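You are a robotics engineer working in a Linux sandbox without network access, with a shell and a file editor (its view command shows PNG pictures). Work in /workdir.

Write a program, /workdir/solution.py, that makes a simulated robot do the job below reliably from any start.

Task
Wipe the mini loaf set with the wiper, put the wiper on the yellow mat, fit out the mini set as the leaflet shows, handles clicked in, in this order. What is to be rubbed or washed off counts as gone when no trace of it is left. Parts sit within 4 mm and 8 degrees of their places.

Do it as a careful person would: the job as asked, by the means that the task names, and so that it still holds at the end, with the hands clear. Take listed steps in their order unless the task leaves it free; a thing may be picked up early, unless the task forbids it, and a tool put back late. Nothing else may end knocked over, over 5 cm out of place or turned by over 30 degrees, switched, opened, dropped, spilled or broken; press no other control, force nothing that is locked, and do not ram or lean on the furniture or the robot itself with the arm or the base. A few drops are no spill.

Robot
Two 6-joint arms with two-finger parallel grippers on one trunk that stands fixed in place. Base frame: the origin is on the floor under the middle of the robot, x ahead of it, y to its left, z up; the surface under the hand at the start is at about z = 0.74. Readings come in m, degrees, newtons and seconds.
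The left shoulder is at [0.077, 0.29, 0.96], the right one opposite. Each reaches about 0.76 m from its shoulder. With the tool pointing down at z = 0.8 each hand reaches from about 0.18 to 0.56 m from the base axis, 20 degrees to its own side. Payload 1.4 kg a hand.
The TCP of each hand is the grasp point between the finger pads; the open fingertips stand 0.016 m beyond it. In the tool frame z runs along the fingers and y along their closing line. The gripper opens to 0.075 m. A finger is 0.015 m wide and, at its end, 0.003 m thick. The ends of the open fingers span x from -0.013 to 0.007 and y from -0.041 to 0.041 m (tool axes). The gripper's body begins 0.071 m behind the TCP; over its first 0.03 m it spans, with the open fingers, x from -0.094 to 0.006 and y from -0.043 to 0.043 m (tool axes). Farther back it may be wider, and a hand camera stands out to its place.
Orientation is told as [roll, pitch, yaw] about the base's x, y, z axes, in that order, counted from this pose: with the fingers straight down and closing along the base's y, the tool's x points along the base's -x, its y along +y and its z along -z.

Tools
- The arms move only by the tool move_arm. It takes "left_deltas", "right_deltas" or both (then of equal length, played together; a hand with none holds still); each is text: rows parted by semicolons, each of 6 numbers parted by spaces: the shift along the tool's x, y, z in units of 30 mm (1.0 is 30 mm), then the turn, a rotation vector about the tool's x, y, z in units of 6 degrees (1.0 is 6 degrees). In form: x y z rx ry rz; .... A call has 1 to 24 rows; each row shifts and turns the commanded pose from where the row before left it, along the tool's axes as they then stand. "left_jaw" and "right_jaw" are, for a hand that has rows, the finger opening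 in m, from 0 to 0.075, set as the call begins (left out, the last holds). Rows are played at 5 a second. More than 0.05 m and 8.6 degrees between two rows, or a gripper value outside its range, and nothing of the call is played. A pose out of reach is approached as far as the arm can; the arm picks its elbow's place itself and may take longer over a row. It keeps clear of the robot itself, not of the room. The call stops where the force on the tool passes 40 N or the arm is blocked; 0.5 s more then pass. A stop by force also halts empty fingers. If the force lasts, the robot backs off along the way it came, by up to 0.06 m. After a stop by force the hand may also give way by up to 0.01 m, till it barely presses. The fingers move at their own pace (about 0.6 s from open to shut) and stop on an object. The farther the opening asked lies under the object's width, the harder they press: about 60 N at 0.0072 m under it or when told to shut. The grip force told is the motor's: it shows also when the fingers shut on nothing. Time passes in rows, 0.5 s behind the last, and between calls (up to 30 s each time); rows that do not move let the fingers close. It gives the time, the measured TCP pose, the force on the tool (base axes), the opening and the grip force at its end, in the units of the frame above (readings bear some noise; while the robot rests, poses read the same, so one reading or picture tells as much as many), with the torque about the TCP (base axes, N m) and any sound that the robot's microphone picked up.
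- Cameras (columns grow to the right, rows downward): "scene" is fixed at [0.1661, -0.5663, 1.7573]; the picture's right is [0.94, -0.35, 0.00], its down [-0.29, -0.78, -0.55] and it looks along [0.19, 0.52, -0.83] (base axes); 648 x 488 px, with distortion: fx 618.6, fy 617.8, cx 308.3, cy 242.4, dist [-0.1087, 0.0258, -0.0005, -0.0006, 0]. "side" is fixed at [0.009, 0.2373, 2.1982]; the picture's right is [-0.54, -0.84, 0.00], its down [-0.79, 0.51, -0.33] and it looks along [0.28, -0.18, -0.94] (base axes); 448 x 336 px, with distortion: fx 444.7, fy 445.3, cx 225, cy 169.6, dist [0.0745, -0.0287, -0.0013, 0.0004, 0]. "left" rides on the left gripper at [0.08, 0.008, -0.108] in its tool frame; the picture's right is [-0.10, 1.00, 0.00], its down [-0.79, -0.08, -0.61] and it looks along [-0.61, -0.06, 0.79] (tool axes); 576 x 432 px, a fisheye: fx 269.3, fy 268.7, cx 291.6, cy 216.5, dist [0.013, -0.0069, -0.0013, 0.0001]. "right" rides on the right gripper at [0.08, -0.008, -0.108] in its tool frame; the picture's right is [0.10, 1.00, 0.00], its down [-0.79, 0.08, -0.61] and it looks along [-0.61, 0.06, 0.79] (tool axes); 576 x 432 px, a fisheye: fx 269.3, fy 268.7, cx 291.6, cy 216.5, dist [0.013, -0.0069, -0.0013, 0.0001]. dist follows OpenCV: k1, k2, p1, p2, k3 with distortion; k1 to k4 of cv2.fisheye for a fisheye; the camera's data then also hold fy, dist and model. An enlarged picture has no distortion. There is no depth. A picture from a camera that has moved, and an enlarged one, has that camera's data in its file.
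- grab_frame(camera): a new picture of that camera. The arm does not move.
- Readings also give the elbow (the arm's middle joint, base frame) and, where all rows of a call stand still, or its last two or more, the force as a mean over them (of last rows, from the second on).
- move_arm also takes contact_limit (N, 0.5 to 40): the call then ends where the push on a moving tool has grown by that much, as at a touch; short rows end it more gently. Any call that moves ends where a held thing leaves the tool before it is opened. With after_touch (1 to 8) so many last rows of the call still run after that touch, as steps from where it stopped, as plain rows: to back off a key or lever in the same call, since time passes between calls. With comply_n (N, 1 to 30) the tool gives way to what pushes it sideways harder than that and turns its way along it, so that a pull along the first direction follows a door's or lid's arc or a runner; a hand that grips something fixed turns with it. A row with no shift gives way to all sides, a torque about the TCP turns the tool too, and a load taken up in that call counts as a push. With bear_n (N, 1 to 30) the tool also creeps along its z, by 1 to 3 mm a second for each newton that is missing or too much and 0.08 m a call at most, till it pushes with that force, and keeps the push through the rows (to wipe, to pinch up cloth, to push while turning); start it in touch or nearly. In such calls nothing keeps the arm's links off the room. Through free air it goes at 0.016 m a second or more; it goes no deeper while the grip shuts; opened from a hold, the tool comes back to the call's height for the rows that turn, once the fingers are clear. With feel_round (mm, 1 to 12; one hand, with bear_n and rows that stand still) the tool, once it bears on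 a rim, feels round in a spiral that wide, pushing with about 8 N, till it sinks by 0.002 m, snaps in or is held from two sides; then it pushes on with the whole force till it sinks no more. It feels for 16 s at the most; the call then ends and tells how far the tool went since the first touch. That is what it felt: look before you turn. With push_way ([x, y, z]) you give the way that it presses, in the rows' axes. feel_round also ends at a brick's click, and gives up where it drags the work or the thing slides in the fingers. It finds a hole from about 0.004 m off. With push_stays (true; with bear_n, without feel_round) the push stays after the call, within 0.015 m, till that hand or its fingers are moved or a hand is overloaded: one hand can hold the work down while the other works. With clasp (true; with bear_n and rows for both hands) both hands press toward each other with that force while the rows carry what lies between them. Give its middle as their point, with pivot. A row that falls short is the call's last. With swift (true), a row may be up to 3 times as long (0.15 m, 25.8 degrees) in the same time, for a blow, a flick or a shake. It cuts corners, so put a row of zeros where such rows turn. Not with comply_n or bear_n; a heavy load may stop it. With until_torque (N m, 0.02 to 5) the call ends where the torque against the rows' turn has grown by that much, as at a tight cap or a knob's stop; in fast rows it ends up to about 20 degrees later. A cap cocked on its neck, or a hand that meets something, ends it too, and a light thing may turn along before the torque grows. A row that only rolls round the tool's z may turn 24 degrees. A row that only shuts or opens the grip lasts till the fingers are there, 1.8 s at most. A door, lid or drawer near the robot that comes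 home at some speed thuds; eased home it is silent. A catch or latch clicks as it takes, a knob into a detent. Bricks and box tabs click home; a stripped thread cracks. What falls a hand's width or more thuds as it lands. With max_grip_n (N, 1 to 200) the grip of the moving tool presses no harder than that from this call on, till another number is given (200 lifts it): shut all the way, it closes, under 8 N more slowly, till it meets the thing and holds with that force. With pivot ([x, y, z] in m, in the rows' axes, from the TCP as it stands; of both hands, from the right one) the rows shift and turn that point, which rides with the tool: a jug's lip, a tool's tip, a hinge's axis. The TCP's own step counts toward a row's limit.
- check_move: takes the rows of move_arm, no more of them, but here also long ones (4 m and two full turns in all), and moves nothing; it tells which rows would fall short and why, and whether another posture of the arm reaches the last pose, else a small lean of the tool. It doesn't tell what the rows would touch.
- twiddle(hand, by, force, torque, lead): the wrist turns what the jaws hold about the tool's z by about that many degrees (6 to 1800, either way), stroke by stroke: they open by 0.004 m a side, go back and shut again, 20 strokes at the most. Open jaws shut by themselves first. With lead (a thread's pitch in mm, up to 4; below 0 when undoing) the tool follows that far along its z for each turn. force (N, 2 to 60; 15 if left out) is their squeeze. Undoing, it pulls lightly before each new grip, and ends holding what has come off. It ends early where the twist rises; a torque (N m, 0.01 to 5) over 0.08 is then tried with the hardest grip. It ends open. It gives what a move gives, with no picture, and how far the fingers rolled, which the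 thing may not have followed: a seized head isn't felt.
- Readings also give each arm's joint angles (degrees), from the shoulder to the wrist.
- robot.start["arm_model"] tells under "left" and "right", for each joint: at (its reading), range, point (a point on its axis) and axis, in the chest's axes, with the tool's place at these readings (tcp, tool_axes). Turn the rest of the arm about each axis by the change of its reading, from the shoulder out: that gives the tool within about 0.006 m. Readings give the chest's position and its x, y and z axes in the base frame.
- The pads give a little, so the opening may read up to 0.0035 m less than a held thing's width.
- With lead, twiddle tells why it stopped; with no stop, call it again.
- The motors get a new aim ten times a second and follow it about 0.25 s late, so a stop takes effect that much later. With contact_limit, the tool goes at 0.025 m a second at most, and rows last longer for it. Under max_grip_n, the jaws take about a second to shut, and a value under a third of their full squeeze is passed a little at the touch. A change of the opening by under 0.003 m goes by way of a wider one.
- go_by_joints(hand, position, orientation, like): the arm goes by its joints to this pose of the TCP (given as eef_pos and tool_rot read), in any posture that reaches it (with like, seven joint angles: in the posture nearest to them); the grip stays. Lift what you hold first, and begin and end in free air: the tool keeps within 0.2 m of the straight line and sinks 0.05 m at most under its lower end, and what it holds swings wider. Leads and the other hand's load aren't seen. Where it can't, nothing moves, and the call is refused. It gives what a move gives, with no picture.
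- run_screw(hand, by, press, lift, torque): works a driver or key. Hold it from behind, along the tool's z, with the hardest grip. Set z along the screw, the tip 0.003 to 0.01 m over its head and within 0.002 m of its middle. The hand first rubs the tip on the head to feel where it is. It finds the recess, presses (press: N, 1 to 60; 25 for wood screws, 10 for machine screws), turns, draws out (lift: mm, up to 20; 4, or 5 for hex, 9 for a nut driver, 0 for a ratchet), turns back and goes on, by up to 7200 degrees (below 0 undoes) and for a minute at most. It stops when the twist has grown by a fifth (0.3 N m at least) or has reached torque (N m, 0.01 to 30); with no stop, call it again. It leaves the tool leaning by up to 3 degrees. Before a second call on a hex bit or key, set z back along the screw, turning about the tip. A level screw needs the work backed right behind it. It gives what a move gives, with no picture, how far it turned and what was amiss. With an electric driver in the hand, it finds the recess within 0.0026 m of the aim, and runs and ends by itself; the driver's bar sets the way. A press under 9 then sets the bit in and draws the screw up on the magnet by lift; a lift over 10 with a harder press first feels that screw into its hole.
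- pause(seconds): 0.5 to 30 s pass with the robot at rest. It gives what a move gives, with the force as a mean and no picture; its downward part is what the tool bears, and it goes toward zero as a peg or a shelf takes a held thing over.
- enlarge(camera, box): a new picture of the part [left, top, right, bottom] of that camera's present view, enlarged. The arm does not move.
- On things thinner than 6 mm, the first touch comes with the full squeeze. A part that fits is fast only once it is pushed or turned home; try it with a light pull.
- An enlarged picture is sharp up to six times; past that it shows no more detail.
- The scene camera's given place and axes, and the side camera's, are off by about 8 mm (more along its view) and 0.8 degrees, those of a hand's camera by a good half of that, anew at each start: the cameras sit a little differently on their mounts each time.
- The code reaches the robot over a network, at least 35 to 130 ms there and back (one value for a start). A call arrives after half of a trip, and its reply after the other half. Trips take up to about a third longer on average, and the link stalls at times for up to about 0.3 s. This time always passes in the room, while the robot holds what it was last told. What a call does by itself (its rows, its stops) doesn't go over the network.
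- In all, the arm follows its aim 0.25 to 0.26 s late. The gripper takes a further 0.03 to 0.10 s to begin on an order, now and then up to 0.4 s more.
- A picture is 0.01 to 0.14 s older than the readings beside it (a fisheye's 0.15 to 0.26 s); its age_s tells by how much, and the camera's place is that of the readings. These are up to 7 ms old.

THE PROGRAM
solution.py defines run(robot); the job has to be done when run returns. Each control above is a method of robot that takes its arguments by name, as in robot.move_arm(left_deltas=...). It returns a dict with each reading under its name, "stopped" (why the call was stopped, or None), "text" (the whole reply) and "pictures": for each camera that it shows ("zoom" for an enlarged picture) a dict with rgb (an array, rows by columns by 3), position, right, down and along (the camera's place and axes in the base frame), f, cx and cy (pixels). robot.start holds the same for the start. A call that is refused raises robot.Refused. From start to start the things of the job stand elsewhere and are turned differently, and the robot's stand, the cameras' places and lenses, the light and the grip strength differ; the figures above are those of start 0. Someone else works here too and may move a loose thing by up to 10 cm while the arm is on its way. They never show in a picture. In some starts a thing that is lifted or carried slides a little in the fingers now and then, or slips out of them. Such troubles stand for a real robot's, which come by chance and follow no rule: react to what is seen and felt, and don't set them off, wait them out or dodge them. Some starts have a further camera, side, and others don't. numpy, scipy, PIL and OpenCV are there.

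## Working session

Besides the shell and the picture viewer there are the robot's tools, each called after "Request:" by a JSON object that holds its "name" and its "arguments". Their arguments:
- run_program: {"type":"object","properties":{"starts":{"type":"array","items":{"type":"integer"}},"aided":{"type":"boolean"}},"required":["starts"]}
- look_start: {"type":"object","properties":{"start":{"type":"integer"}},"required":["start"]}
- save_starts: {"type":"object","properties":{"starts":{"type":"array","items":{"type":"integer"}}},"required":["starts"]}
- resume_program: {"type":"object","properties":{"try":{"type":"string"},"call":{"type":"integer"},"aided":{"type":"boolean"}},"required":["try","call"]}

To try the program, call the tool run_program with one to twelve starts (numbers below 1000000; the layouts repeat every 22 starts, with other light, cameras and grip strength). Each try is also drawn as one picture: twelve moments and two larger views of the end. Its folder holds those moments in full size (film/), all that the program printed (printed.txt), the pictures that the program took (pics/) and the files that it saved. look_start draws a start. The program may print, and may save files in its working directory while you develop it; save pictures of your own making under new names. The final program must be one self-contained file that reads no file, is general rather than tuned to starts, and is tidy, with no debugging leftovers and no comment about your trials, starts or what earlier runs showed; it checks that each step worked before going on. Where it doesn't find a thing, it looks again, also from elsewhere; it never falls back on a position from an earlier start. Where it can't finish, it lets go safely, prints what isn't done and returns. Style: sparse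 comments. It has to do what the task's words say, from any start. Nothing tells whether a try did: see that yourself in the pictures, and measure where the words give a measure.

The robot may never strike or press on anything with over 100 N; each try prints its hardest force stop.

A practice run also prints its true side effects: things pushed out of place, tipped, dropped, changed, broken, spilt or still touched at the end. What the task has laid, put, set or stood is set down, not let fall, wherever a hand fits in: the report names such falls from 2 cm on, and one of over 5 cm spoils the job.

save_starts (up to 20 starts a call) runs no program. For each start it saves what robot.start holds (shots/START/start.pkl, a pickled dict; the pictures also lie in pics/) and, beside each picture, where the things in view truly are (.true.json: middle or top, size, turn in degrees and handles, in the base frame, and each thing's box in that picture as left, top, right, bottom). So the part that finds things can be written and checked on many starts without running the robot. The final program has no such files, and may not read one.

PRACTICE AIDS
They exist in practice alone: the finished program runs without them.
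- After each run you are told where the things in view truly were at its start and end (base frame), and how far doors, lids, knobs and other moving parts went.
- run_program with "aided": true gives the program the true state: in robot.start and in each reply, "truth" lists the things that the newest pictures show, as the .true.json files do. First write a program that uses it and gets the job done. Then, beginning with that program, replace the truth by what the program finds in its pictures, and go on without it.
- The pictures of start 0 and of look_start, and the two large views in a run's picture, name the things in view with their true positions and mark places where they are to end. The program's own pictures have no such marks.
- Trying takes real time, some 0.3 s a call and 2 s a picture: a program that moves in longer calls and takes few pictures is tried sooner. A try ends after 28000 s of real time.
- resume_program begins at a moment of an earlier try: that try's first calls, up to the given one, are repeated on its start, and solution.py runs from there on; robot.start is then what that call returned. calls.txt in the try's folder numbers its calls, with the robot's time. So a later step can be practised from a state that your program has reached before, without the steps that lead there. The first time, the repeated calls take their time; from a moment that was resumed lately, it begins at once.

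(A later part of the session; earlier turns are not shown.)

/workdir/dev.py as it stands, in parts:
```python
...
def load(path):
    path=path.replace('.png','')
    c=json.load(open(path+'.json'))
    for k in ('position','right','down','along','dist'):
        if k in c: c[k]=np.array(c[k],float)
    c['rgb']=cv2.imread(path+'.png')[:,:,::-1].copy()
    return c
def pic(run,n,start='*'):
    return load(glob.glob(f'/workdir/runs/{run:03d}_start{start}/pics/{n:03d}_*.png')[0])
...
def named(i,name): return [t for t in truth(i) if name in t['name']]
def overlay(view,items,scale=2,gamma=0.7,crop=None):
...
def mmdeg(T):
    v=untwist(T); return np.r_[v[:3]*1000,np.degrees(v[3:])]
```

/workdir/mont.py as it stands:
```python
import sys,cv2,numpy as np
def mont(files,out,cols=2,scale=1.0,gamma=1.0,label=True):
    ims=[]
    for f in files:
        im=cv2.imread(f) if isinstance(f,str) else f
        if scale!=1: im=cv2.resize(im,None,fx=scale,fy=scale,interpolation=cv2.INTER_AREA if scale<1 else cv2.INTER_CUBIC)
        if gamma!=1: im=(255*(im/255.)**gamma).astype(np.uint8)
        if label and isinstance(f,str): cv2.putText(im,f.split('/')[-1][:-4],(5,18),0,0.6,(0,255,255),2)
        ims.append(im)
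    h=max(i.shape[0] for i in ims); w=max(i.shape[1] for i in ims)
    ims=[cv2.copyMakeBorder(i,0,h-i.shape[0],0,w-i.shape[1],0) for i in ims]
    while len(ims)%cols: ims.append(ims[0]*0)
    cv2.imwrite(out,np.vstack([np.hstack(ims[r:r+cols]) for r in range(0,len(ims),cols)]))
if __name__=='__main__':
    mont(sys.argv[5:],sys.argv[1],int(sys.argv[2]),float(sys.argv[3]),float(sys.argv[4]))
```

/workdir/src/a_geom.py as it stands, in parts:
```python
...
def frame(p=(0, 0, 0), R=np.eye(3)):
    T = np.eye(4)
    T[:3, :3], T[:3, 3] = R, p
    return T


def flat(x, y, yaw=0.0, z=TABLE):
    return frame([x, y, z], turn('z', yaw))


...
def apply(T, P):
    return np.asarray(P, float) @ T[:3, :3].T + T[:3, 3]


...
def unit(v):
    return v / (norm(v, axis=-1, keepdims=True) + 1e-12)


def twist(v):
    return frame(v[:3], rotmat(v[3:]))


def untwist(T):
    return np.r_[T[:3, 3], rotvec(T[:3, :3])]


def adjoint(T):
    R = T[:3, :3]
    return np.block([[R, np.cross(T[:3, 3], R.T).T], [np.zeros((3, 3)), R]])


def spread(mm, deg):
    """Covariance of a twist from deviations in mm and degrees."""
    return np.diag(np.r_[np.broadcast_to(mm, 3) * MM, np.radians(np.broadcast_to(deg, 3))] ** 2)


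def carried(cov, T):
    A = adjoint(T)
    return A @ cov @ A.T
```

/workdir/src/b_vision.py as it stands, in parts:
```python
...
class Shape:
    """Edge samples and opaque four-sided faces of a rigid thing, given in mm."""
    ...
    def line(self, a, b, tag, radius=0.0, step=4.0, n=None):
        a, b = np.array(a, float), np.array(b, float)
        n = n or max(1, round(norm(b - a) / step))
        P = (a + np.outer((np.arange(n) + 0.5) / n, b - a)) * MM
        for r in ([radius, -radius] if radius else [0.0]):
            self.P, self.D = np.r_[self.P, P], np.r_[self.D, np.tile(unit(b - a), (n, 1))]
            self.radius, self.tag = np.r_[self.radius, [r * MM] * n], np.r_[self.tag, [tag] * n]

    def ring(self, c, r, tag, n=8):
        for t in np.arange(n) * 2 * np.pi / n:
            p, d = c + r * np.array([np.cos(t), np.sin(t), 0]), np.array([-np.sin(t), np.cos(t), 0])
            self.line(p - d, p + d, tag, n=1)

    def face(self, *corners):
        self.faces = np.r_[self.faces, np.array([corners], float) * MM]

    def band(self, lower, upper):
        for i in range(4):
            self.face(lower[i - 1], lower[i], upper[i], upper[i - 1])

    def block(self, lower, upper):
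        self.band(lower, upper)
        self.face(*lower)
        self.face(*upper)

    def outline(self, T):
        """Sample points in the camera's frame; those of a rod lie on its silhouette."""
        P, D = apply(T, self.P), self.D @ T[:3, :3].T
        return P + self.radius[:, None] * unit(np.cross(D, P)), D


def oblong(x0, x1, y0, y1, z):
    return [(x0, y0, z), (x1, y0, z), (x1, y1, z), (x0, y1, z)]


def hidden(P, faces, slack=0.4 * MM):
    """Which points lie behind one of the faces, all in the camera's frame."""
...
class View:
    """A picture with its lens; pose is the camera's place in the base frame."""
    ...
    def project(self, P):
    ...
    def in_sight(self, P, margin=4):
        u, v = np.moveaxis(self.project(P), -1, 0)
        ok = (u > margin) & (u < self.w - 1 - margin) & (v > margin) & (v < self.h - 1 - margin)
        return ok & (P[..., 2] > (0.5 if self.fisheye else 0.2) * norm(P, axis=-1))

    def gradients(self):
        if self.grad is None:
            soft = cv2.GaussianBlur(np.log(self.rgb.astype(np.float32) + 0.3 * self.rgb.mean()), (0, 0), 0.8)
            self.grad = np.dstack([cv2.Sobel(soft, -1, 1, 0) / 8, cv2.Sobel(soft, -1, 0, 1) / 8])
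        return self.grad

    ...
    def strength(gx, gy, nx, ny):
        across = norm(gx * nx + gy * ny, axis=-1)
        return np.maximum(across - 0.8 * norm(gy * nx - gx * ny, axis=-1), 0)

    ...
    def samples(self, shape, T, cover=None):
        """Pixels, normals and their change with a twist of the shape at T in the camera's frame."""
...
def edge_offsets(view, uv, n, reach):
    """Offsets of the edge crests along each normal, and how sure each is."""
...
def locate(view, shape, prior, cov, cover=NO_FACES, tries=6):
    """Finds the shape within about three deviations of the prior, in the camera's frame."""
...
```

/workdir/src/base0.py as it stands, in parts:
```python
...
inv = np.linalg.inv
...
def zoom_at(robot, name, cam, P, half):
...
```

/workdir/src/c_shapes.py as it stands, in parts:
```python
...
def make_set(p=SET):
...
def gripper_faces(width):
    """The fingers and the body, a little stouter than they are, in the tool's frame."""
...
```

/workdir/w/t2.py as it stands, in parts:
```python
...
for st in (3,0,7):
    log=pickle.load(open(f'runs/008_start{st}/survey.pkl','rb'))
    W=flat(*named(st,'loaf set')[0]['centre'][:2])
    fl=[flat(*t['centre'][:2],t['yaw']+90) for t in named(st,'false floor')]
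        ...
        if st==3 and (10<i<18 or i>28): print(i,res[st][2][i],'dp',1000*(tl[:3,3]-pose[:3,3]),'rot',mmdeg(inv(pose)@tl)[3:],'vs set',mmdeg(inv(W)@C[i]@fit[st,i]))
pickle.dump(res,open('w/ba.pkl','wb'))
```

```bash
cd /workdir; cat > w/t3.py <<'E'
from dev import *
ba=pickle.load(open('w/ba.pkl','rb')); S=make_set()
views=[]
for st in (3,0,7):
    log=pickle.load(open(f'runs/008_start{st}/survey.pkl','rb'))
    W=flat(*named(st,'loaf set')[0]['centre'][:2])
    for i,(side,pose,cmd,q,c,w) in enumerate(log):
        if ba[st][2][i]<20 or i%18>12: continue
        v=View(c); v.cover=apply(inv(v.told)@pose,gripper_faces(w)); v.pose=ba[st][0][i]; v.T=inv(v.pose)@W; v.st=st; views.append(v)
print(len(views))
def sweep(vs,axis,A,Z,along):
    acc=np.zeros((len(Z),len(A))); cnt=acc+1e-6
    for v in vs:
        g=v.gradients(); gx,gy=np.ascontiguousarray(g[...,:3]),np.ascontiguousarray(g[...,3:])
        for t in along:
            AA,ZZ=np.meshgrid(A,Z); P=np.dstack([AA*0+t,AA,ZZ] if axis==0 else [AA,AA*0+t,ZZ])*MM
            Pc=apply(v.T,P); uv=v.project(Pc); d=unit(v.project(Pc+1e-4*v.T[:3,axis])-uv); uv=uv.astype(np.float32)
            ok=v.in_sight(Pc)&(norm(Pc,axis=-1)<0.25)
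            if not ok.any(): continue
            if hidden(Pc[::20,::20].reshape(-1,3),v.cover).any(): continue
            s=View.strength(cv2.remap(gx,uv[...,0],uv[...,1],cv2.INTER_CUBIC),cv2.remap(gy,uv[...,0],uv[...,1],cv2.INTER_CUBIC),d[...,1:],-d[...,:1])
            acc+=ok*s/(s+0.06); cnt+=ok
    return acc/cnt
def show(m,A,Z):
    im=cv2.applyColorMap((255*np.clip(m/m.max(),0,1)**1.5).astype(np.uint8)[::-1],cv2.COLORMAP_INFERNO); k=3
    im=cv2.resize(im,None,fx=k,fy=k,interpolation=cv2.INTER_LINEAR); r=A[1]-A[0]
    for a in range(int(A[0])//5*5,int(A[-1]),5):
        x=int((a-A[0])/r*k+1); cv2.putText(im,str(a),(x-8,12),0,0.4,(0,255,0))
        for z in range(0,65,5):
            y=int((Z[-1]-z)/r*k+1); cv2.circle(im,(x,y),1,(0,255,0),-1); cv2.putText(im,str(z),(0,y+4),0,0.4,(0,255,0))
    return im
vs=[v for v in views if v.st==3]; Z=np.arange(0,63,0.25); ims=[]
for axis,A,al in ((0,np.arange(20,75,0.25),np.arange(-60,61,20)),(0,np.arange(120,165,0.25),[-65,-55,-20,0,20,55,65]),(1,np.arange(-100,-62,0.25),[-118,-98,-78,-20,0,20,78,98,118])):
    ims.append(show(sweep(vs,axis,A,Z,al),A,Z))
cv2.imwrite('w/a.png',np.hstack(ims))
E
time ./py w/t3.py
```

```text
68
real	0m16.682s
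user	0m15.308s
sys	0m0.971s
```

View /workdir/w/a.png

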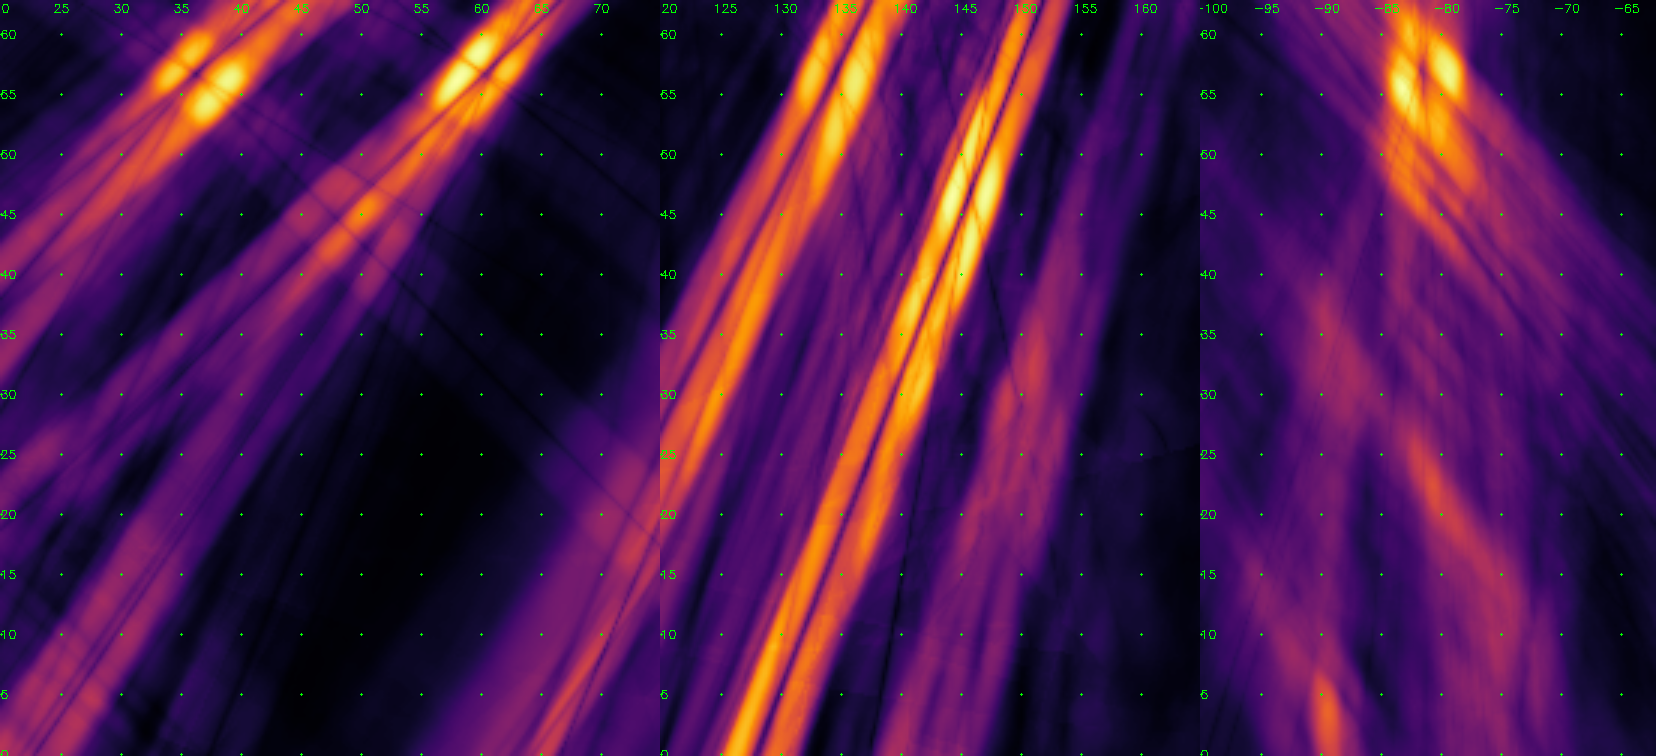

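```bash
cd /workdir; cat > w/e1.py <<'E'
def run(robot):
    sc = robot.start['pictures']['scene']
    T=robot.start['truth']
    sy=[t for t in T if t['name']=='mini loaf set'][0]['centre'][1]
    out=[]
    for P in [[x,sy+y,0.775] for x in (0.49,0.59) for y in (-0.125,0,0.125)]+[[0.56,sy-0.234,0.76],[0.56,sy-0.325,0.78]]:
        out.append(zoom_at(robot,'scene',sc,P,0.075))
    for t in T:
        if 'lid' in t['name'] or 'floor' in t['name']: out.append(zoom_at(robot,'scene',sc,t['centre'],0.11))
    pickle.dump(out,open('zooms.pkl','wb'))
E
sed -i "s/    print('box'.*//" src/base0.py; cat src/base0.py w/e1.py > solution.py
```

```text
(no output)
```

Request:
{"name": "run_program", "arguments": {"starts": [3,10,7], "aided": true}}

```text
start 3: the program ran to its end; ended at 1 s after 14 calls; force stops 0; side effects: none; picture: runs/009_start3/film.png
truly, at the start (base frame, m): wiper middle [0.384, -0.216, 0.751]; mini loaf set middle [0.54, 0.06, 0.772], turned -90.0 degrees; yellow mat top [0.385, -0.218, 0.744], turned -90.0 degrees; pierced false floor middle [0.352, 0.152, 0.752], turned -85.0 degrees; tin divider middle [0.522, -0.174, 0.764], turned -90.0 degrees; mini sliding lid middle [0.328, 0.311, 0.755], turned -15.0 degrees; pierced false floor middle [0.354, 0.051, 0.752], turned -88.0 degrees; tin divider middle [0.56, -0.174, 0.764], turned -90.0 degrees; mini sliding lid middle [0.458, 0.345, 0.755], turned -174.0 degrees; pierced false floor middle [0.354, -0.04, 0.752], turned -83.0 degrees; tin divider middle [0.598, -0.174, 0.764], turned -90.0 degrees; mini sliding lid middle [0.571, 0.331, 0.755], turned 177.0 degrees; carrying handle middle [0.56, -0.244, 0.778], turned -90.0 degrees; carrying handle middle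 [0.56, -0.286, 0.778], turned -90.0 degrees; red spacer middle [0.325, -0.565, 0.752], turned 180.0 degrees; five-hole plate middle [0.385, -0.435, 0.748], turned -65.0 degrees
truly, at the end (base frame, m): wiper middle [0.384, -0.216, 0.751]; mini loaf set middle [0.54, 0.06, 0.772], turned -90.0 degrees; yellow mat top [0.385, -0.218, 0.744], turned -90.0 degrees; pierced false floor middle [0.352, 0.152, 0.752], turned -85.0 degrees; tin divider middle [0.522, -0.174, 0.764], turned -90.0 degrees; mini sliding lid middle [0.328, 0.311, 0.755], turned -15.0 degrees; pierced false floor middle [0.354, 0.051, 0.752], turned -88.0 degrees; tin divider middle [0.56, -0.174, 0.764], turned -90.0 degrees; mini sliding lid middle [0.458, 0.345, 0.755], turned -174.0 degrees; pierced false floor middle [0.354, -0.04, 0.752], turned -83.0 degrees; tin divider middle [0.598, -0.174, 0.764], turned -90.0 degrees; mini sliding lid middle [0.571, 0.331, 0.755], turned 177.0 degrees; carrying handle middle [0.56, -0.244, 0.778], turned -90.0 degrees; carrying handle middle [0.56, -0.286, 0.778], turned -90.0 degrees; red spacer middle [0.325, -0.565, 0.752], turned 180.0 degrees; five-hole plate middle [0.385, -0.435, 0.748], turned -65.0 degrees

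start 10: the program ran to its end; ended at 1 s after 14 calls; force stops 0; side effects: none; picture: runs/009_start10/film.png
truly, at the start (base frame, m): wiper middle [0.384, -0.216, 0.751]; mini loaf set middle [0.54, 0.06, 0.772], turned -90.0 degrees; yellow mat top [0.385, -0.218, 0.744], turned -90.0 degrees; pierced false floor middle [0.362, 0.168, 0.752], turned -87.0 degrees; tin divider middle [0.522, -0.174, 0.764], turned -90.0 degrees; mini sliding lid middle [0.33, 0.353, 0.755], turned 176.0 degrees; pierced false floor middle [0.359, 0.077, 0.752], turned -79.0 degrees; tin divider middle [0.56, -0.174, 0.764], turned -90.0 degrees; mini sliding lid middle [0.448, 0.325, 0.755], turned -174.0 degrees; pierced false floor middle [0.346, -0.026, 0.752], turned -85.0 degrees; tin divider middle [0.598, -0.174, 0.764], turned -90.0 degrees; mini sliding lid middle [0.564, 0.34, 0.755], turned -175.0 degrees; carrying handle middle [0.56, -0.244, 0.778], turned -90.0 degrees; carrying handle middle [0.56, -0.286, 0.778], turned -90.0 degrees; red spacer middle [0.325, -0.565, 0.752], turned 180.0 degrees; five-hole plate middle [0.385, -0.435, 0.748], turned -65.0 degrees
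truly, at the end (base frame, m): wiper middle [0.384, -0.216, 0.751]; mini loaf set middle [0.54, 0.06, 0.772], turned -90.0 degrees; yellow mat top [0.385, -0.218, 0.744], turned -90.0 degrees; pierced false floor middle [0.362, 0.168, 0.752], turned -87.0 degrees; tin divider middle [0.522, -0.174, 0.764], turned -90.0 degrees; mini sliding lid middle [0.33, 0.353, 0.755], turned 176.0 degrees; pierced false floor middle [0.359, 0.077, 0.752], turned -79.0 degrees; tin divider middle [0.56, -0.174, 0.764], turned -90.0 degrees; mini sliding lid middle [0.448, 0.325, 0.755], turned -174.0 degrees; pierced false floor middle [0.346, -0.026, 0.752], turned -85.0 degrees; tin divider middle [0.598, -0.174, 0.764], turned -90.0 degrees; mini sliding lid middle [0.564, 0.34, 0.755], turned -175.0 degrees; carrying handle middle [0.56, -0.244, 0.778], turned -90.0 degrees; carrying handle middle [0.56, -0.286, 0.778], turned -90.0 degrees; red spacer middle [0.325, -0.565, 0.752], turned 180.0 degrees; five-hole plate middle [0.385, -0.435, 0.748], turned -65.0 degrees

start 7: the program ran to its end; ended at 1 s after 14 calls; force stops 0; side effects: none; picture: runs/009_start7/film.png
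truly, at the start (base frame, m): wiper middle [0.384, -0.216, 0.751]; mini loaf set middle [0.54, 0.06, 0.772], turned -90.0 degrees; yellow mat top [0.385, -0.218, 0.744], turned -90.0 degrees; pierced false floor middle [0.338, 0.139, 0.752], turned 95.0 degrees; tin divider middle [0.522, -0.174, 0.764], turned -90.0 degrees; mini sliding lid middle [0.325, 0.337, 0.755], turned 174.0 degrees; pierced false floor middle [0.35, 0.053, 0.752], turned -95.0 degrees; tin divider middle [0.56, -0.174, 0.764], turned -90.0 degrees; mini sliding lid middle [0.451, 0.324, 0.755], turned -172.0 degrees; pierced false floor middle [0.349, -0.036, 0.752], turned -90.0 degrees; tin divider middle [0.598, -0.174, 0.764], turned -90.0 degrees; mini sliding lid middle [0.588, 0.353, 0.755], turned -179.0 degrees; carrying handle middle [0.56, -0.244, 0.778], turned -90.0 degrees; carrying handle middle [0.56, -0.286, 0.778], turned -90.0 degrees; red spacer middle [0.325, -0.565, 0.752], turned 180.0 degrees; five-hole plate middle [0.385, -0.435, 0.748], turned -65.0 degrees
truly, at the end (base frame, m): wiper middle [0.384, -0.216, 0.751]; mini loaf set middle [0.54, 0.06, 0.772], turned -90.0 degrees; yellow mat top [0.385, -0.218, 0.744], turned -90.0 degrees; pierced false floor middle [0.338, 0.139, 0.752], turned 95.0 degrees; tin divider middle [0.522, -0.174, 0.764], turned -90.0 degrees; mini sliding lid middle [0.325, 0.337, 0.755], turned 174.0 degrees; pierced false floor middle [0.35, 0.053, 0.752], turned -95.0 degrees; tin divider middle [0.56, -0.174, 0.764], turned -90.0 degrees; mini sliding lid middle [0.451, 0.324, 0.755], turned -172.0 degrees; pierced false floor middle [0.349, -0.036, 0.752], turned -90.0 degrees; tin divider middle [0.598, -0.174, 0.764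], turned -90.0 degrees; mini sliding lid middle [0.588, 0.353, 0.755], turned -179.0 degrees; carrying handle middle [0.56, -0.244, 0.778], turned -90.0 degrees; carrying handle middle [0.56, -0.286, 0.778], turned -90.0 degrees; red spacer middle [0.325, -0.565, 0.752], turned 180.0 degrees; five-hole plate middle [0.385, -0.435, 0.748], turned -65.0 degrees
```

```bash
cd /workdir; cat > w/t4.py <<'E'
from dev import *
z={s:pickle.load(open(f'runs/009_start{s}/zooms.pkl','rb')) for s in (3,10,7)}
b=lambda c:c['rgb'][:,:,::-1].copy()
mont([b(z[10][2]),b(z[10][7]),b(z[7][6]),b(z[7][7]),b(z[10][11]),b(z[7][13])],'w/a.png',3,gamma=0.7)
E
./py w/t4.py
```

```text
(no output)
```

View /workdir/w/a.png

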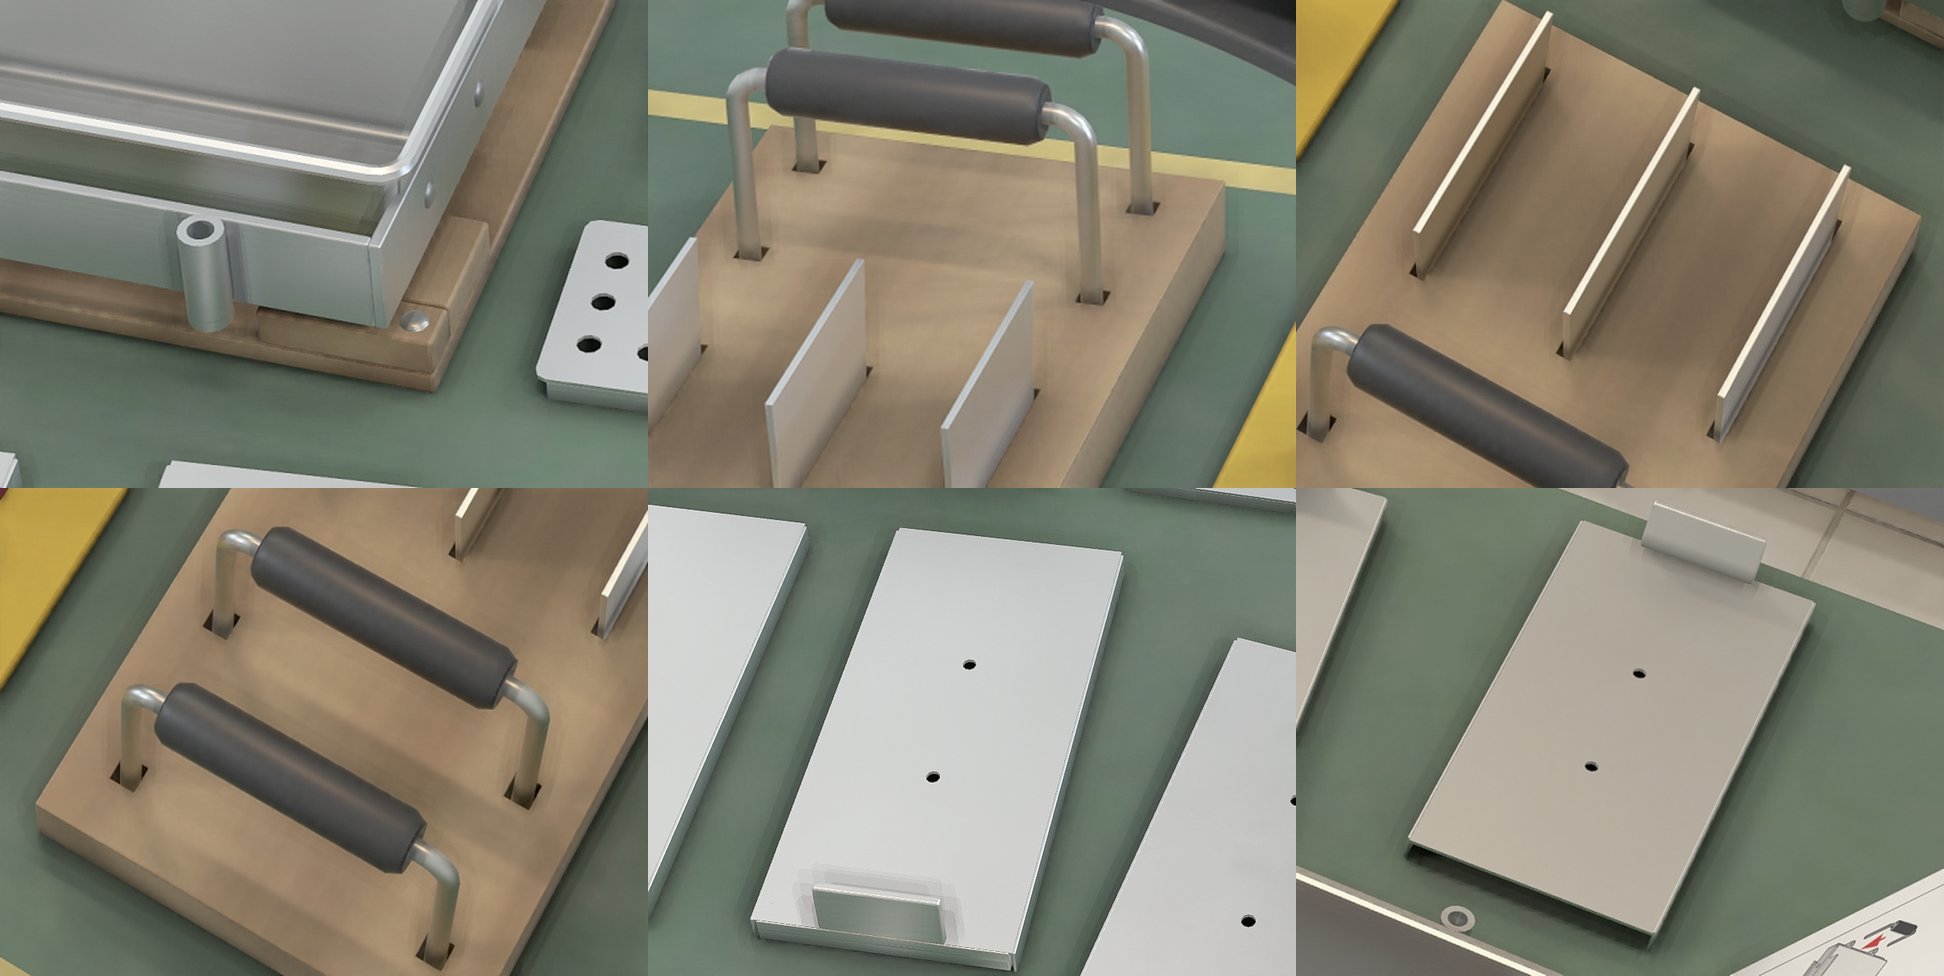

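```bash
cd /workdir; cat > src/c_shapes.py <<'E'


# ---------------------------------------------------------------- shapes (mm, z from the thing's foot)

PITCH = 98.0
from types import SimpleNamespace as NS
PAR = dict(
    set=dict(rx=80.3, ry=37.0, rz=55.9, rr=2.2, fx=71, fy=28, fz=7.5, sx=81.5, sxi=79, sy=146.8, syi=144.3, sz=47, sz0=23,
             kx=39.5, ky=152, kz=47, kr=5.2, kri=3.1, bx=91, by=150, bz=6, pitch=98.0),
    floor=dict(hx=70, hy=27, z=6, h0=17.9, hp=14, hq=14, hr=2.9, cx=4.5, cy=21, cz=24),
    lid=dict(x0=-84, x1=84, hy=41.5, z=10, sy=42, t0=-84, t1=-81.5, ty=20, tz=30, h0=-25, h1=25, hr=2),
    rack=dict(x0=-60, x1=60, y0=-135, y1=40, z=20),
    divider=dict(t=1, top=31.5, low=27.5, h=40),
    handle=dict(x=39.5, r=2.7, gx=31, gr=7.5, gz=60.5))


def make_set(p=PAR['set']):
    s, p = Shape(), NS(**p)
    for y in (-p.pitch, 0, p.pitch):
        for k in (-1, 1):
            s.line((-p.rx + 7, y + k * p.ry, p.rz), (p.rx - 7, y + k * p.ry, p.rz), 'rimL', p.rr, n=18)
            s.line((k * p.rx, y - p.ry + 7, p.rz), (k * p.rx, y + p.ry - 7, p.rz), 'rimS', p.rr, n=12)
        s.band(oblong(-p.fx, p.fx, y - p.fy, y + p.fy, p.fz), oblong(-p.rx + 1, p.rx - 1, y - p.ry + 1, y + p.ry - 1, p.rz - p.rr))
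        s.face(*oblong(-p.fx, p.fx, y - p.fy, y + p.fy, p.fz))
        s.band(oblong(-p.rx, p.rx, y - p.ry, y + p.ry, p.rz - p.rr + .3), oblong(-p.rx, p.rx, y - p.ry, y + p.ry, p.rz + p.rr - .3))
    for k in (-1, 1):
        for x, z, tag in ((p.sx, p.sz, 'strapO'), (p.sx, p.sz0, 'strapB')):
            s.line((k * x, -p.sy, z), (k * x, p.sy, z), tag, n=36)
        for y, z, tag in ((p.sy, p.sz, 'endO'), (p.syi, p.sz, 'endI'), (p.sy, p.sz0, 'endB')):
            s.line((-p.sxi, k * y, z), (p.sxi, k * y, z), tag, n=20)
        for x in (-p.kx, p.kx):
            s.ring((x, k * p.ky, p.kz), p.kr, 'sockO', 12)
            s.ring((x, k * p.ky, p.kz), p.kri, 'sockI', 8)
            s.line((x, k * p.ky, p.kz - 20), (x, k * p.ky, p.kz - 2), 'sockS', p.kr, n=4)
        s.line((k * p.bx, -p.by, p.bz), (k * p.bx, p.by, p.bz), 'boardL', n=30)
        s.line((-p.bx, k * p.by, p.bz), (p.bx, k * p.by, p.bz), 'boardS', n=20)
    s.band(oblong(-p.sx + 1, p.sx - 1, -p.sy + 1, p.sy - 1, p.sz0), oblong(-p.sx + 1, p.sx - 1, -p.sy + 1, p.sy - 1, p.sz - 0.5))
    return s


def make_floor(p=PAR['floor']):
    s, p = Shape(), NS(**p)
    for k in (-1, 1):
        s.line((-p.hx + 3, k * p.hy, p.z), (p.hx - 3, k * p.hy, p.z), 'long', n=26)
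        s.line((k * p.hx, -p.hy + 3, p.z), (k * p.hx, p.hy - 3, p.z), 'short', n=12)
        for i in range(4):
            for y in (-p.hq, 0, p.hq):
                s.ring((k * (p.h0 + i * p.hp), y, p.z), p.hr, 'hole', 6)
        s.line((k * p.cx, -p.cy, p.cz), (k * p.cx, p.cy, p.cz), 'cheek', n=10)
        for y in (-p.cy, p.cy):
            s.line((k * p.cx, y, p.z), (k * p.cx, y, p.cz), 'cheekV', n=4)
    s.block(oblong(-p.cx, p.cx, -p.cy, p.cy, p.z), oblong(-p.cx, p.cx, -p.cy, p.cy, p.cz))
    s.face(*oblong(-p.hx, p.hx, -p.hy, p.hy, p.z))
    return s


def make_lid(p=PAR['lid']):
    s, p = Shape(), NS(**p)
    for k in (-1, 1):
        s.line((p.x0, k * p.hy, p.z), (p.x1, k * p.hy, p.z), 'side', n=32)
        s.line((p.x0, k * p.sy, 0), (p.x1, k * p.sy, 0), 'foot', n=16)
        s.line((p.x1, k * p.sy, 1), (p.x1, k * p.sy, p.z - 1), 'nose', n=3)
        s.line((p.x0, k * p.ty, p.z), (p.x0, k * p.hy, p.z), 'back', n=6)
        for x in (p.t0, p.t1):
            s.line((x, k * p.ty, p.z + 1), (x, k * p.ty, p.tz - 1), 'tabV', n=4)
    s.line((p.x1, -p.hy, p.z), (p.x1, p.hy, p.z), 'front', n=24)
    for x in (p.t0, p.t1):
        s.line((x, -p.ty, p.tz), (x, p.ty, p.tz), 'tabT', n=8)
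    for x in (p.h0, p.h1):
        s.ring((x, 0, p.z), p.hr, 'hole', 8)
    s.block(oblong(p.x0, p.x1, -p.hy, p.hy, 0), oblong(p.x0, p.x1, -p.hy, p.hy, p.z))
    s.block(oblong(p.t0, p.t1, -p.ty, p.ty, p.z), oblong(p.t0, p.t1, -p.ty, p.ty, p.tz))
    return s


def make_rack(p=PAR['rack']):
    s, p = Shape(), NS(**p)
    for z in (0, p.z):
        c = oblong(p.x0, p.x1, p.y0, p.y1, z)
        for i in range(4):
            s.line(c[i - 1], c[i], 'top' if z else 'foot', n=24 if z else 12)
    s.block(oblong(p.x0, p.x1, p.y0, p.y1, 0), oblong(p.x0, p.x1, p.y0, p.y1, p.z))
    return s


def make_divider(p=PAR['divider']):
    s, p = Shape(), NS(**p)
    for x in (-p.t, p.t):
        c = [(x, -p.low, 0), (x, p.low, 0), (x, p.top, p.h), (x, -p.top, p.h)]
        for i, tag in enumerate(('side', 'low', 'side', 'top')):
            s.line(c[i - 1], c[i], tag, n=12 if tag == 'side' else 16)
    s.block(oblong(-p.t, p.t, -p.low, p.low, 0), oblong(-p.t, p.t, -p.top, p.top, p.h))
    return s


def make_handle(p=PAR['handle']):
    s, p = Shape(), NS(**p)
    for k in (-1, 1):
        s.line((k * p.x, 0, 3), (k * p.x, 0, p.gz - 8), 'leg', p.r, n=16)
        s.line((k * p.gx, 0, p.gz), (k * p.gx + k * 4, 0, p.gz), 'neck', p.r, n=2)
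    s.line((-p.gx + 2, 0, p.gz), (p.gx - 2, 0, p.gz), 'grip', p.gr, n=16)
    s.block(oblong(-p.gx, p.gx, -5, 5, p.gz - 5), oblong(-p.gx, p.gx, -5, 5, p.gz + 5))
    return s


def gripper_faces(width):
    """The fingers and the body, a little stouter than they are, in the tool's frame."""
    s = Shape()
    for k in (-1, 1):
        y = width / MM / 2
        cuts = [oblong(back, 9, k * (y + inner), k * (y + outer), z) for z, back, inner, outer in
                ((17.5, -7, -1, 4.5), (-14, -36, -0.5, 15), (-30, -65, 0, 22), (-50, -95, 0, 33), (-72, -95, 0, 33))]
        for lower, upper in zip(cuts, cuts[1:]):
            s.block(lower, upper)
    s.block(oblong(-95, 9, -56, 56, -62), oblong(-95, 9, -56, 56, -105))
    return s.faces
E
cat > w/cal.py <<'E'
from dev import *
import copy
MK=dict(set=make_set,floor=make_floor,lid=make_lid,rack=make_rack,divider=make_divider,handle=make_handle)
def things(st):
    sx,sy=named(st,'loaf set')[0]['centre'][:2]
    o=[['set',flat(sx,sy),[0.3,0.3,0.01,.001,.001,0.1]],['rack',flat(0.56,sy-0.234),[0.01]*3+[.001]*3]]
    for t in named(st,'false floor'): o.append(['floor',flat(*t['centre'][:2],t['yaw']+90),[0.5,0.5,0.01,.001,.001,.5]])
    for t in named(st,'lid'): o.append(['lid',flat(*t['centre'][:2],t['yaw']+90),[0.5,0.5,0.01,.001,.001,.5]])
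    for t in named(st,'divider'): o.append(['divider',flat(*t['centre'][:2],0,0.744),[0.3,0.3,0.01,.1,.3,.3]])
    for t in named(st,'handle'): o.append(['handle',flat(*t['centre'][:2],0,0.744),[0.5,0.5,0.01,3,.1,.5]])
    return o
def solve(groups,par,free,widths,verbose=True):
    # groups: dict(views=[View], cam=T, things=[[kind,T,sig,T0]], camsig)
    keys=[(k,n) for k in free for n in free[k]]
    for width in widths:
        sh={k:MK[k](par[k]) for k in MK}; dsh={}
        for k,n in keys:
            q=dict(par[k]); q[n]+=0.01; dsh[k,n]=MK[k](q)
        N=len(keys)+sum(6+6*len(g['things']) for g in groups); H=np.zeros((N,N)); b=np.zeros(N); o=len(keys); stat={}
        H[np.arange(o),np.arange(o)]+=1/2.0**2
        for g in groups:
            g['o']=o; H[o:o+6,o:o+6]+=inv(spread(10,1))
            for j,th in enumerate(g['things']):
                oj=o+6+6*j; K=inv(spread(th[2][:3],th[2][3:])); H[oj:oj+6,oj:oj+6]+=K; b[oj:oj+6]-=K@untwist(inv(th[3])@th[1])
                for v in g['views']:
                    Ci=inv(g['cam']@getattr(v,'rel',np.eye(4))); T=Ci@th[1]
                    cover=np.concatenate([apply(Ci@t[1],sh[t[0]].faces) for t in g['things'] if t is not th])
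                    uv,n,J,seen=v.samples(sh[th[0]],T,cover)
                    if seen.sum()<3: continue
                    pxmm=v.c['f']/norm(T[:3,3])*MM; wd=max(0.8,width*pxmm)
                    at,sure=edge_offsets(v,uv[seen],n[seen],int(3*wd)+1)
                    w=sure*np.exp(-0.5*(at/wd)**2); tot=w.sum(1); aim=(w*at).sum(1)/(tot+1e-9); wt=tot/(tot+0.25)/pxmm**2/0.3**2
                    A=np.zeros((seen.sum(),N)); An=(J*n[:,None]).sum(2)[seen]; A[:,oj:oj+6]=An; A[:,o:o+6]=-An@adjoint(inv(th[1])@g['cam'])
                    for i,(k,nm) in enumerate(keys):
                        if k==th[0]: A[:,i]=((v.project(dsh[k,nm].outline(T)[0])-uv)*n).sum(1)[seen]/0.01
                    H+=(A.T*wt)@A; b+=A.T@(wt*aim)
                    for tg in set(sh[th[0]].tag[seen]):
                        m=sh[th[0]].tag[seen]==tg; stat.setdefault((th[0],str(tg)),[]).append(np.c_[w.max(1)[m],aim[m]/pxmm])
            o+=6+6*len(g['things'])
        x=np.linalg.solve(H,b)
        for i,(k,n) in enumerate(keys): par[k][n]+=x[i]
        for g in groups:
            o=g['o']; g['cam']=g['cam']@twist(x[o:o+6])
            for j,th in enumerate(g['things']): th[1]=th[1]@twist(x[o+6+6*j:o+12+6*j])
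    if verbose:
        for k in free: print(k,{n:round(float(par[k][n]),2) for n in free[k]})
        print(' '.join('%s.%s %.2f/%.2f'%(k[0][:3],k[1],np.concatenate(v)[:,0].mean(),np.sqrt(np.mean(np.concatenate(v)[:,1]**2))) for k,v in sorted(stat.items())))
def draw(g,v,par,**kw):
    sh={k:MK[k](par[k]) for k in MK}; Ci=inv(g['cam']@getattr(v,'rel',np.eye(4)))
    return overlay(v,[(sh[th[0]],Ci@th[1],(0,0,255),np.concatenate([apply(Ci@t[1],sh[t[0]].faces) for t in g['things'] if t is not th])) for th in g['things']],**kw)
def joined(items):
    s=Shape()
    for sh,T in items:
        s.P=np.r_[s.P,apply(T,sh.P)]; s.D=np.r_[s.D,sh.D@T[:3,:3].T]; s.radius=np.r_[s.radius,sh.radius]; s.faces=np.r_[s.faces,apply(T,sh.faces)]
    return s
def scene_groups():
    G=[]
    for st in (3,10,7):
        vs=[View(c) for c in pickle.load(open(f'runs/009_start{st}/zooms.pkl','rb')) if c is not None]
        full=View(pic(9,0,st) if 0 else load(f'runs/009_start{st}/pics/000_scene.png')); th=things(st)
        for t in th: t.append(t[1].copy())
        f=locate(full,joined([(MK[t[0]](),t[1]) for t in th if t[0] in('set','floor','lid')]),inv(full.told),carried(spread(6,0.7),full.told))
        G.append(dict(views=vs,cam=inv(f.T),things=th))
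    return G
if __name__=='__main__':
    G=scene_groups(); par=copy.deepcopy(PAR)
    solve(G,par,{},[1,0.7,0.5])
    v=G[1]['views']; u=G[2]['views']
    mont([draw(G[1],v[2],par,scale=1),draw(G[1],v[7],par,scale=1),draw(G[2],u[6],par,scale=1),draw(G[2],u[7],par,scale=1),draw(G[1],v[11],par,scale=1),draw(G[2],u[13],par,scale=1)],'w/a.png',3)
E
time ./py w/cal.py
```

```text
div.side 0.77/0.20 div.top 0.87/0.17 flo.cheek 0.87/0.11 flo.cheekV 0.75/0.36 flo.hole 0.80/0.32 flo.long 0.90/0.15 flo.short 0.97/0.15 han.grip 0.89/0.21 han.leg 0.55/0.37 han.neck 0.54/0.38 lid.back 0.83/0.27 lid.foot 0.64/0.41 lid.front 0.87/0.16 lid.hole 0.50/0.59 lid.nose 0.40/0.49 lid.side 0.82/0.13 lid.tabT 0.71/0.30 lid.tabV 0.74/0.36 rac.foot 0.28/0.43 rac.top 0.39/0.45 set.boardL 0.48/0.39 set.boardS 0.58/0.36 set.endB 0.07/0.72 set.endI 0.49/0.28 set.endO 0.66/0.33 set.rimL 0.60/0.28 set.rimS 0.64/0.32 set.sockI 0.67/0.30 set.sockO 0.58/0.38 set.sockS 0.57/0.39 set.strapB 0.37/0.61 set.strapO 0.60/0.37
real	0m16.223s
user	0m26.726s
sys	0m1.125s
```

View /workdir/w/a.png

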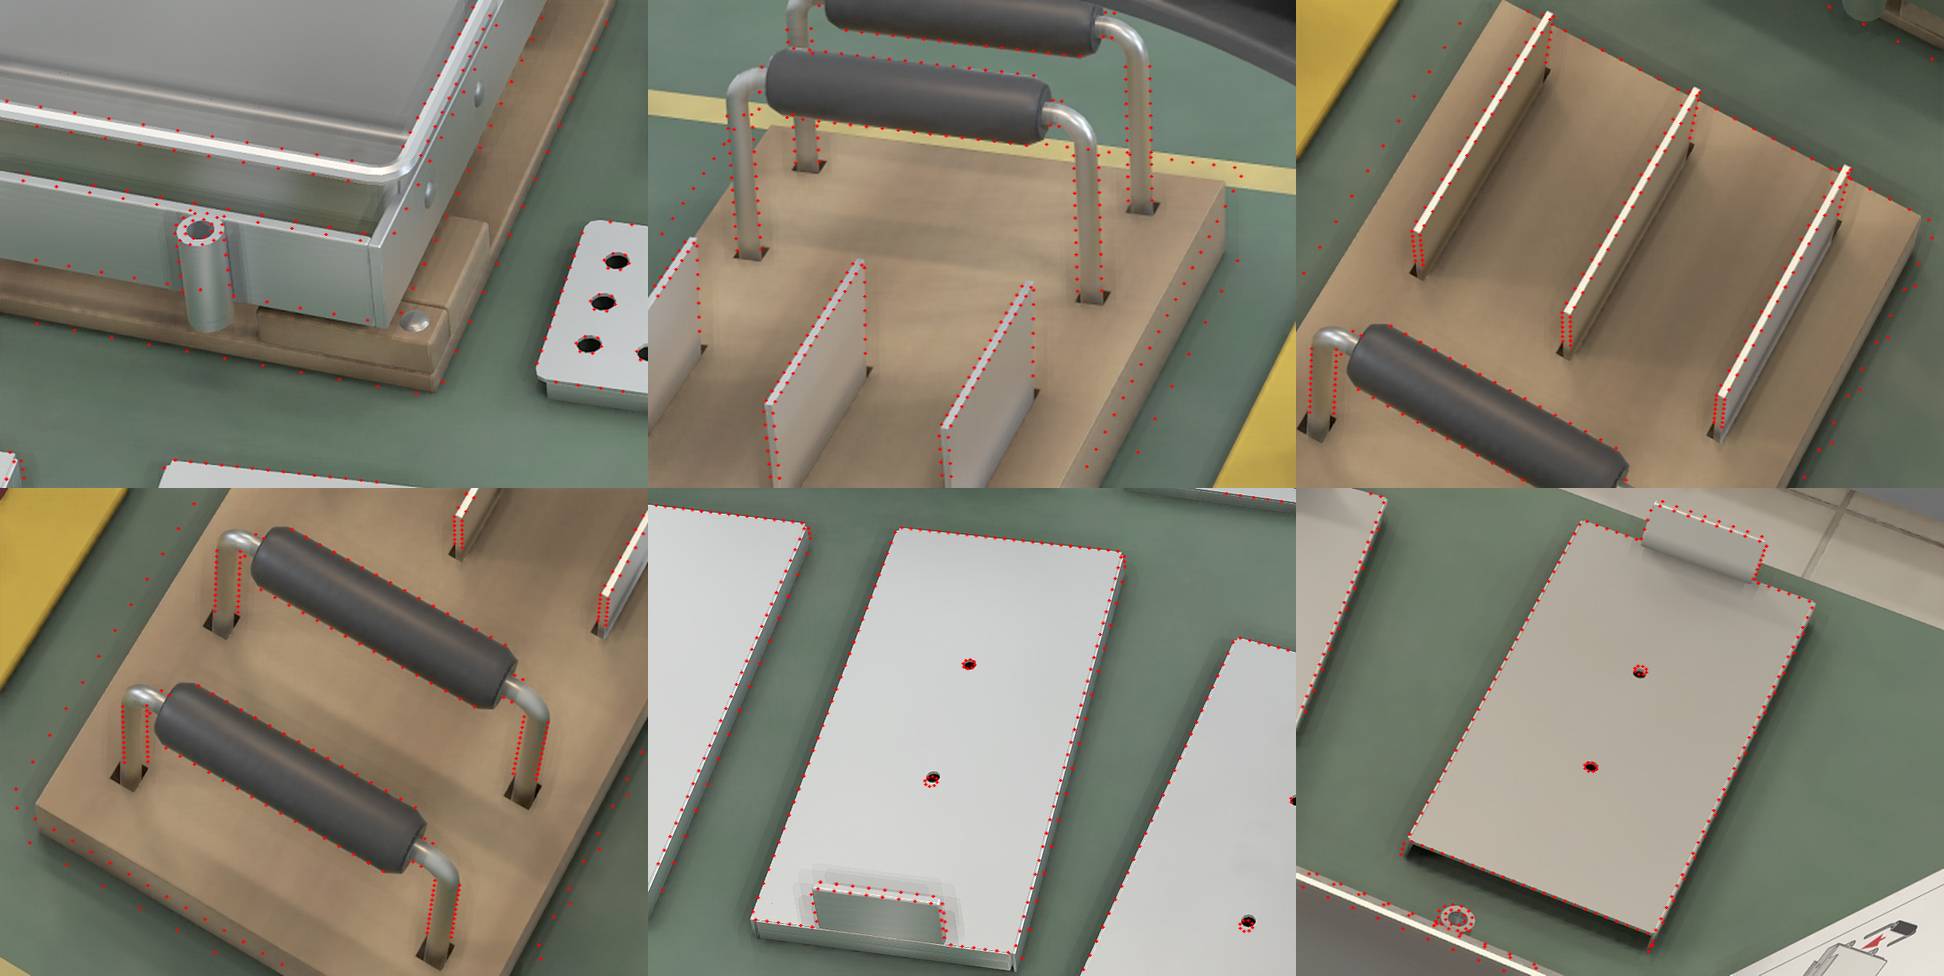

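```bash
cd /workdir; cat > w/cal2.py <<'E'
from w.cal import *
G=scene_groups(); par=copy.deepcopy(PAR)
par['rack'].update(x0=-55,x1=55,y0=-128); par['set'].update(sz0=26,sz=46,kz=46); par['lid'].update(h0=-23.5)
free={k:[n for n in par[k] if n not in('fx','fy','fz','hp')] for k in par}
solve(G,par,{'rack':free['rack']},[2,2,1.5,1,1],False)
solve(G,par,free,[1,1,0.7,0.5,0.5,0.4,0.3,0.3,0.3])
pickle.dump(par,open('w/par.pkl','wb'))
for g in G: print([mmdeg(inv(t[3])@t[1]) for t in g['things'] if t[0] in('set','handle')])
v=G[1]['views']; u=G[2]['views']; t=G[0]['views']
mont([draw(G[1],v[2],par,scale=1),draw(G[1],v[7],par,scale=1),draw(G[2],u[3],par,scale=1),draw(G[0],t[0],par,scale=1)],'w/a.png',2)
E
time ./py w/cal2.py
```

```text
set {'rx': 80.27, 'ry': 37.45, 'rz': 56.47, 'rr': 1.54, 'sx': 80.1, 'sxi': 79.0, 'sy': 147.14, 'syi': 144.43, 'sz': 46.76, 'sz0': 22.13, 'kx': 39.99, 'ky': 151.81, 'kz': 46.89, 'kr': 5.15, 'kri': 3.0, 'bx': 88.95, 'by': 147.06, 'bz': 2.32, 'pitch': 97.92}
floor {'hx': 70.05, 'hy': 26.83, 'z': 6.08, 'h0': 17.96, 'hq': 13.99, 'hr': 2.55, 'cx': 4.53, 'cy': 19.81, 'cz': 23.72}
lid {'x0': -84.05, 'x1': 84.68, 'hy': 41.81, 'z': 9.34, 'sy': 41.09, 't0': -83.62, 't1': -81.1, 'ty': 19.76, 'tz': 29.18, 'h0': -22.61, 'h1': 25.37, 'hr': 1.81}
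rack {'x0': -54.96, 'x1': 54.85, 'y0': -130.56, 'y1': 41.16, 'z': 17.89}
divider {'t': 0.81, 'top': 31.3, 'low': 27.67, 'h': 39.77}
handle {'x': 40.06, 'r': 2.33, 'gx': 31.0, 'gr': 7.31, 'gz': 61.08}
div.side 0.83/0.10 div.top 0.98/0.06 flo.cheek 0.87/0.10 flo.cheekV 0.81/0.19 flo.hole 0.88/0.16 flo.long 0.89/0.14 flo.short 0.98/0.05 han.grip 0.92/0.09 han.leg 0.72/0.18 han.neck 0.65/0.17 lid.back 0.91/0.13 lid.front 0.82/0.16 lid.hole 0.82/0.21 lid.nose 0.54/0.30 lid.side 0.90/0.09 lid.tabT 0.83/0.18 lid.tabV 0.75/0.27 rac.foot 0.81/0.13 rac.top 0.94/0.08 set.boardL 0.49/0.30 set.boardS 0.34/0.43 set.endB 0.75/0.15 set.endI 0.94/0.09 set.endO 0.83/0.12 set.rimL 0.68/0.18 set.rimS 0.83/0.18 set.sockI 0.84/0.15 set.sockO 0.71/0.16 set.sockS 0.64/0.17 set.strapB 0.82/0.21 set.strapO 0.56/0.34
[array([ 0.15, -0.05, -0.  , -0.  , -0.  ,  0.  ]), array([ 0.11, -0.55,  0.  , -1.65, -0.05, -0.15]), array([ 0.08, -0.63,  0.  , -1.65, -0.07, -0.15])]
[array([ 0.2 ,  0.03,  0.  , -0.  ,  0.  ,  0.03]), array([ 0.14, -0.73,  0.  ,  0.05,  0.1 ,  0.02]), array([-0.68,  0.04, -0.  , -3.26,  0.  , -0.3 ])]
[array([-0.14, -0.21,  0.  ,  0.  , -0.  , -0.01]), array([-0.1 , -0.74,  0.  , -1.89,  0.07,  0.01]), array([-0.08, -0.69,  0.  , -1.72,  0.06, -0.01])]
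real	1m3.291s
user	1m52.497s
sys	0m1.181s
```

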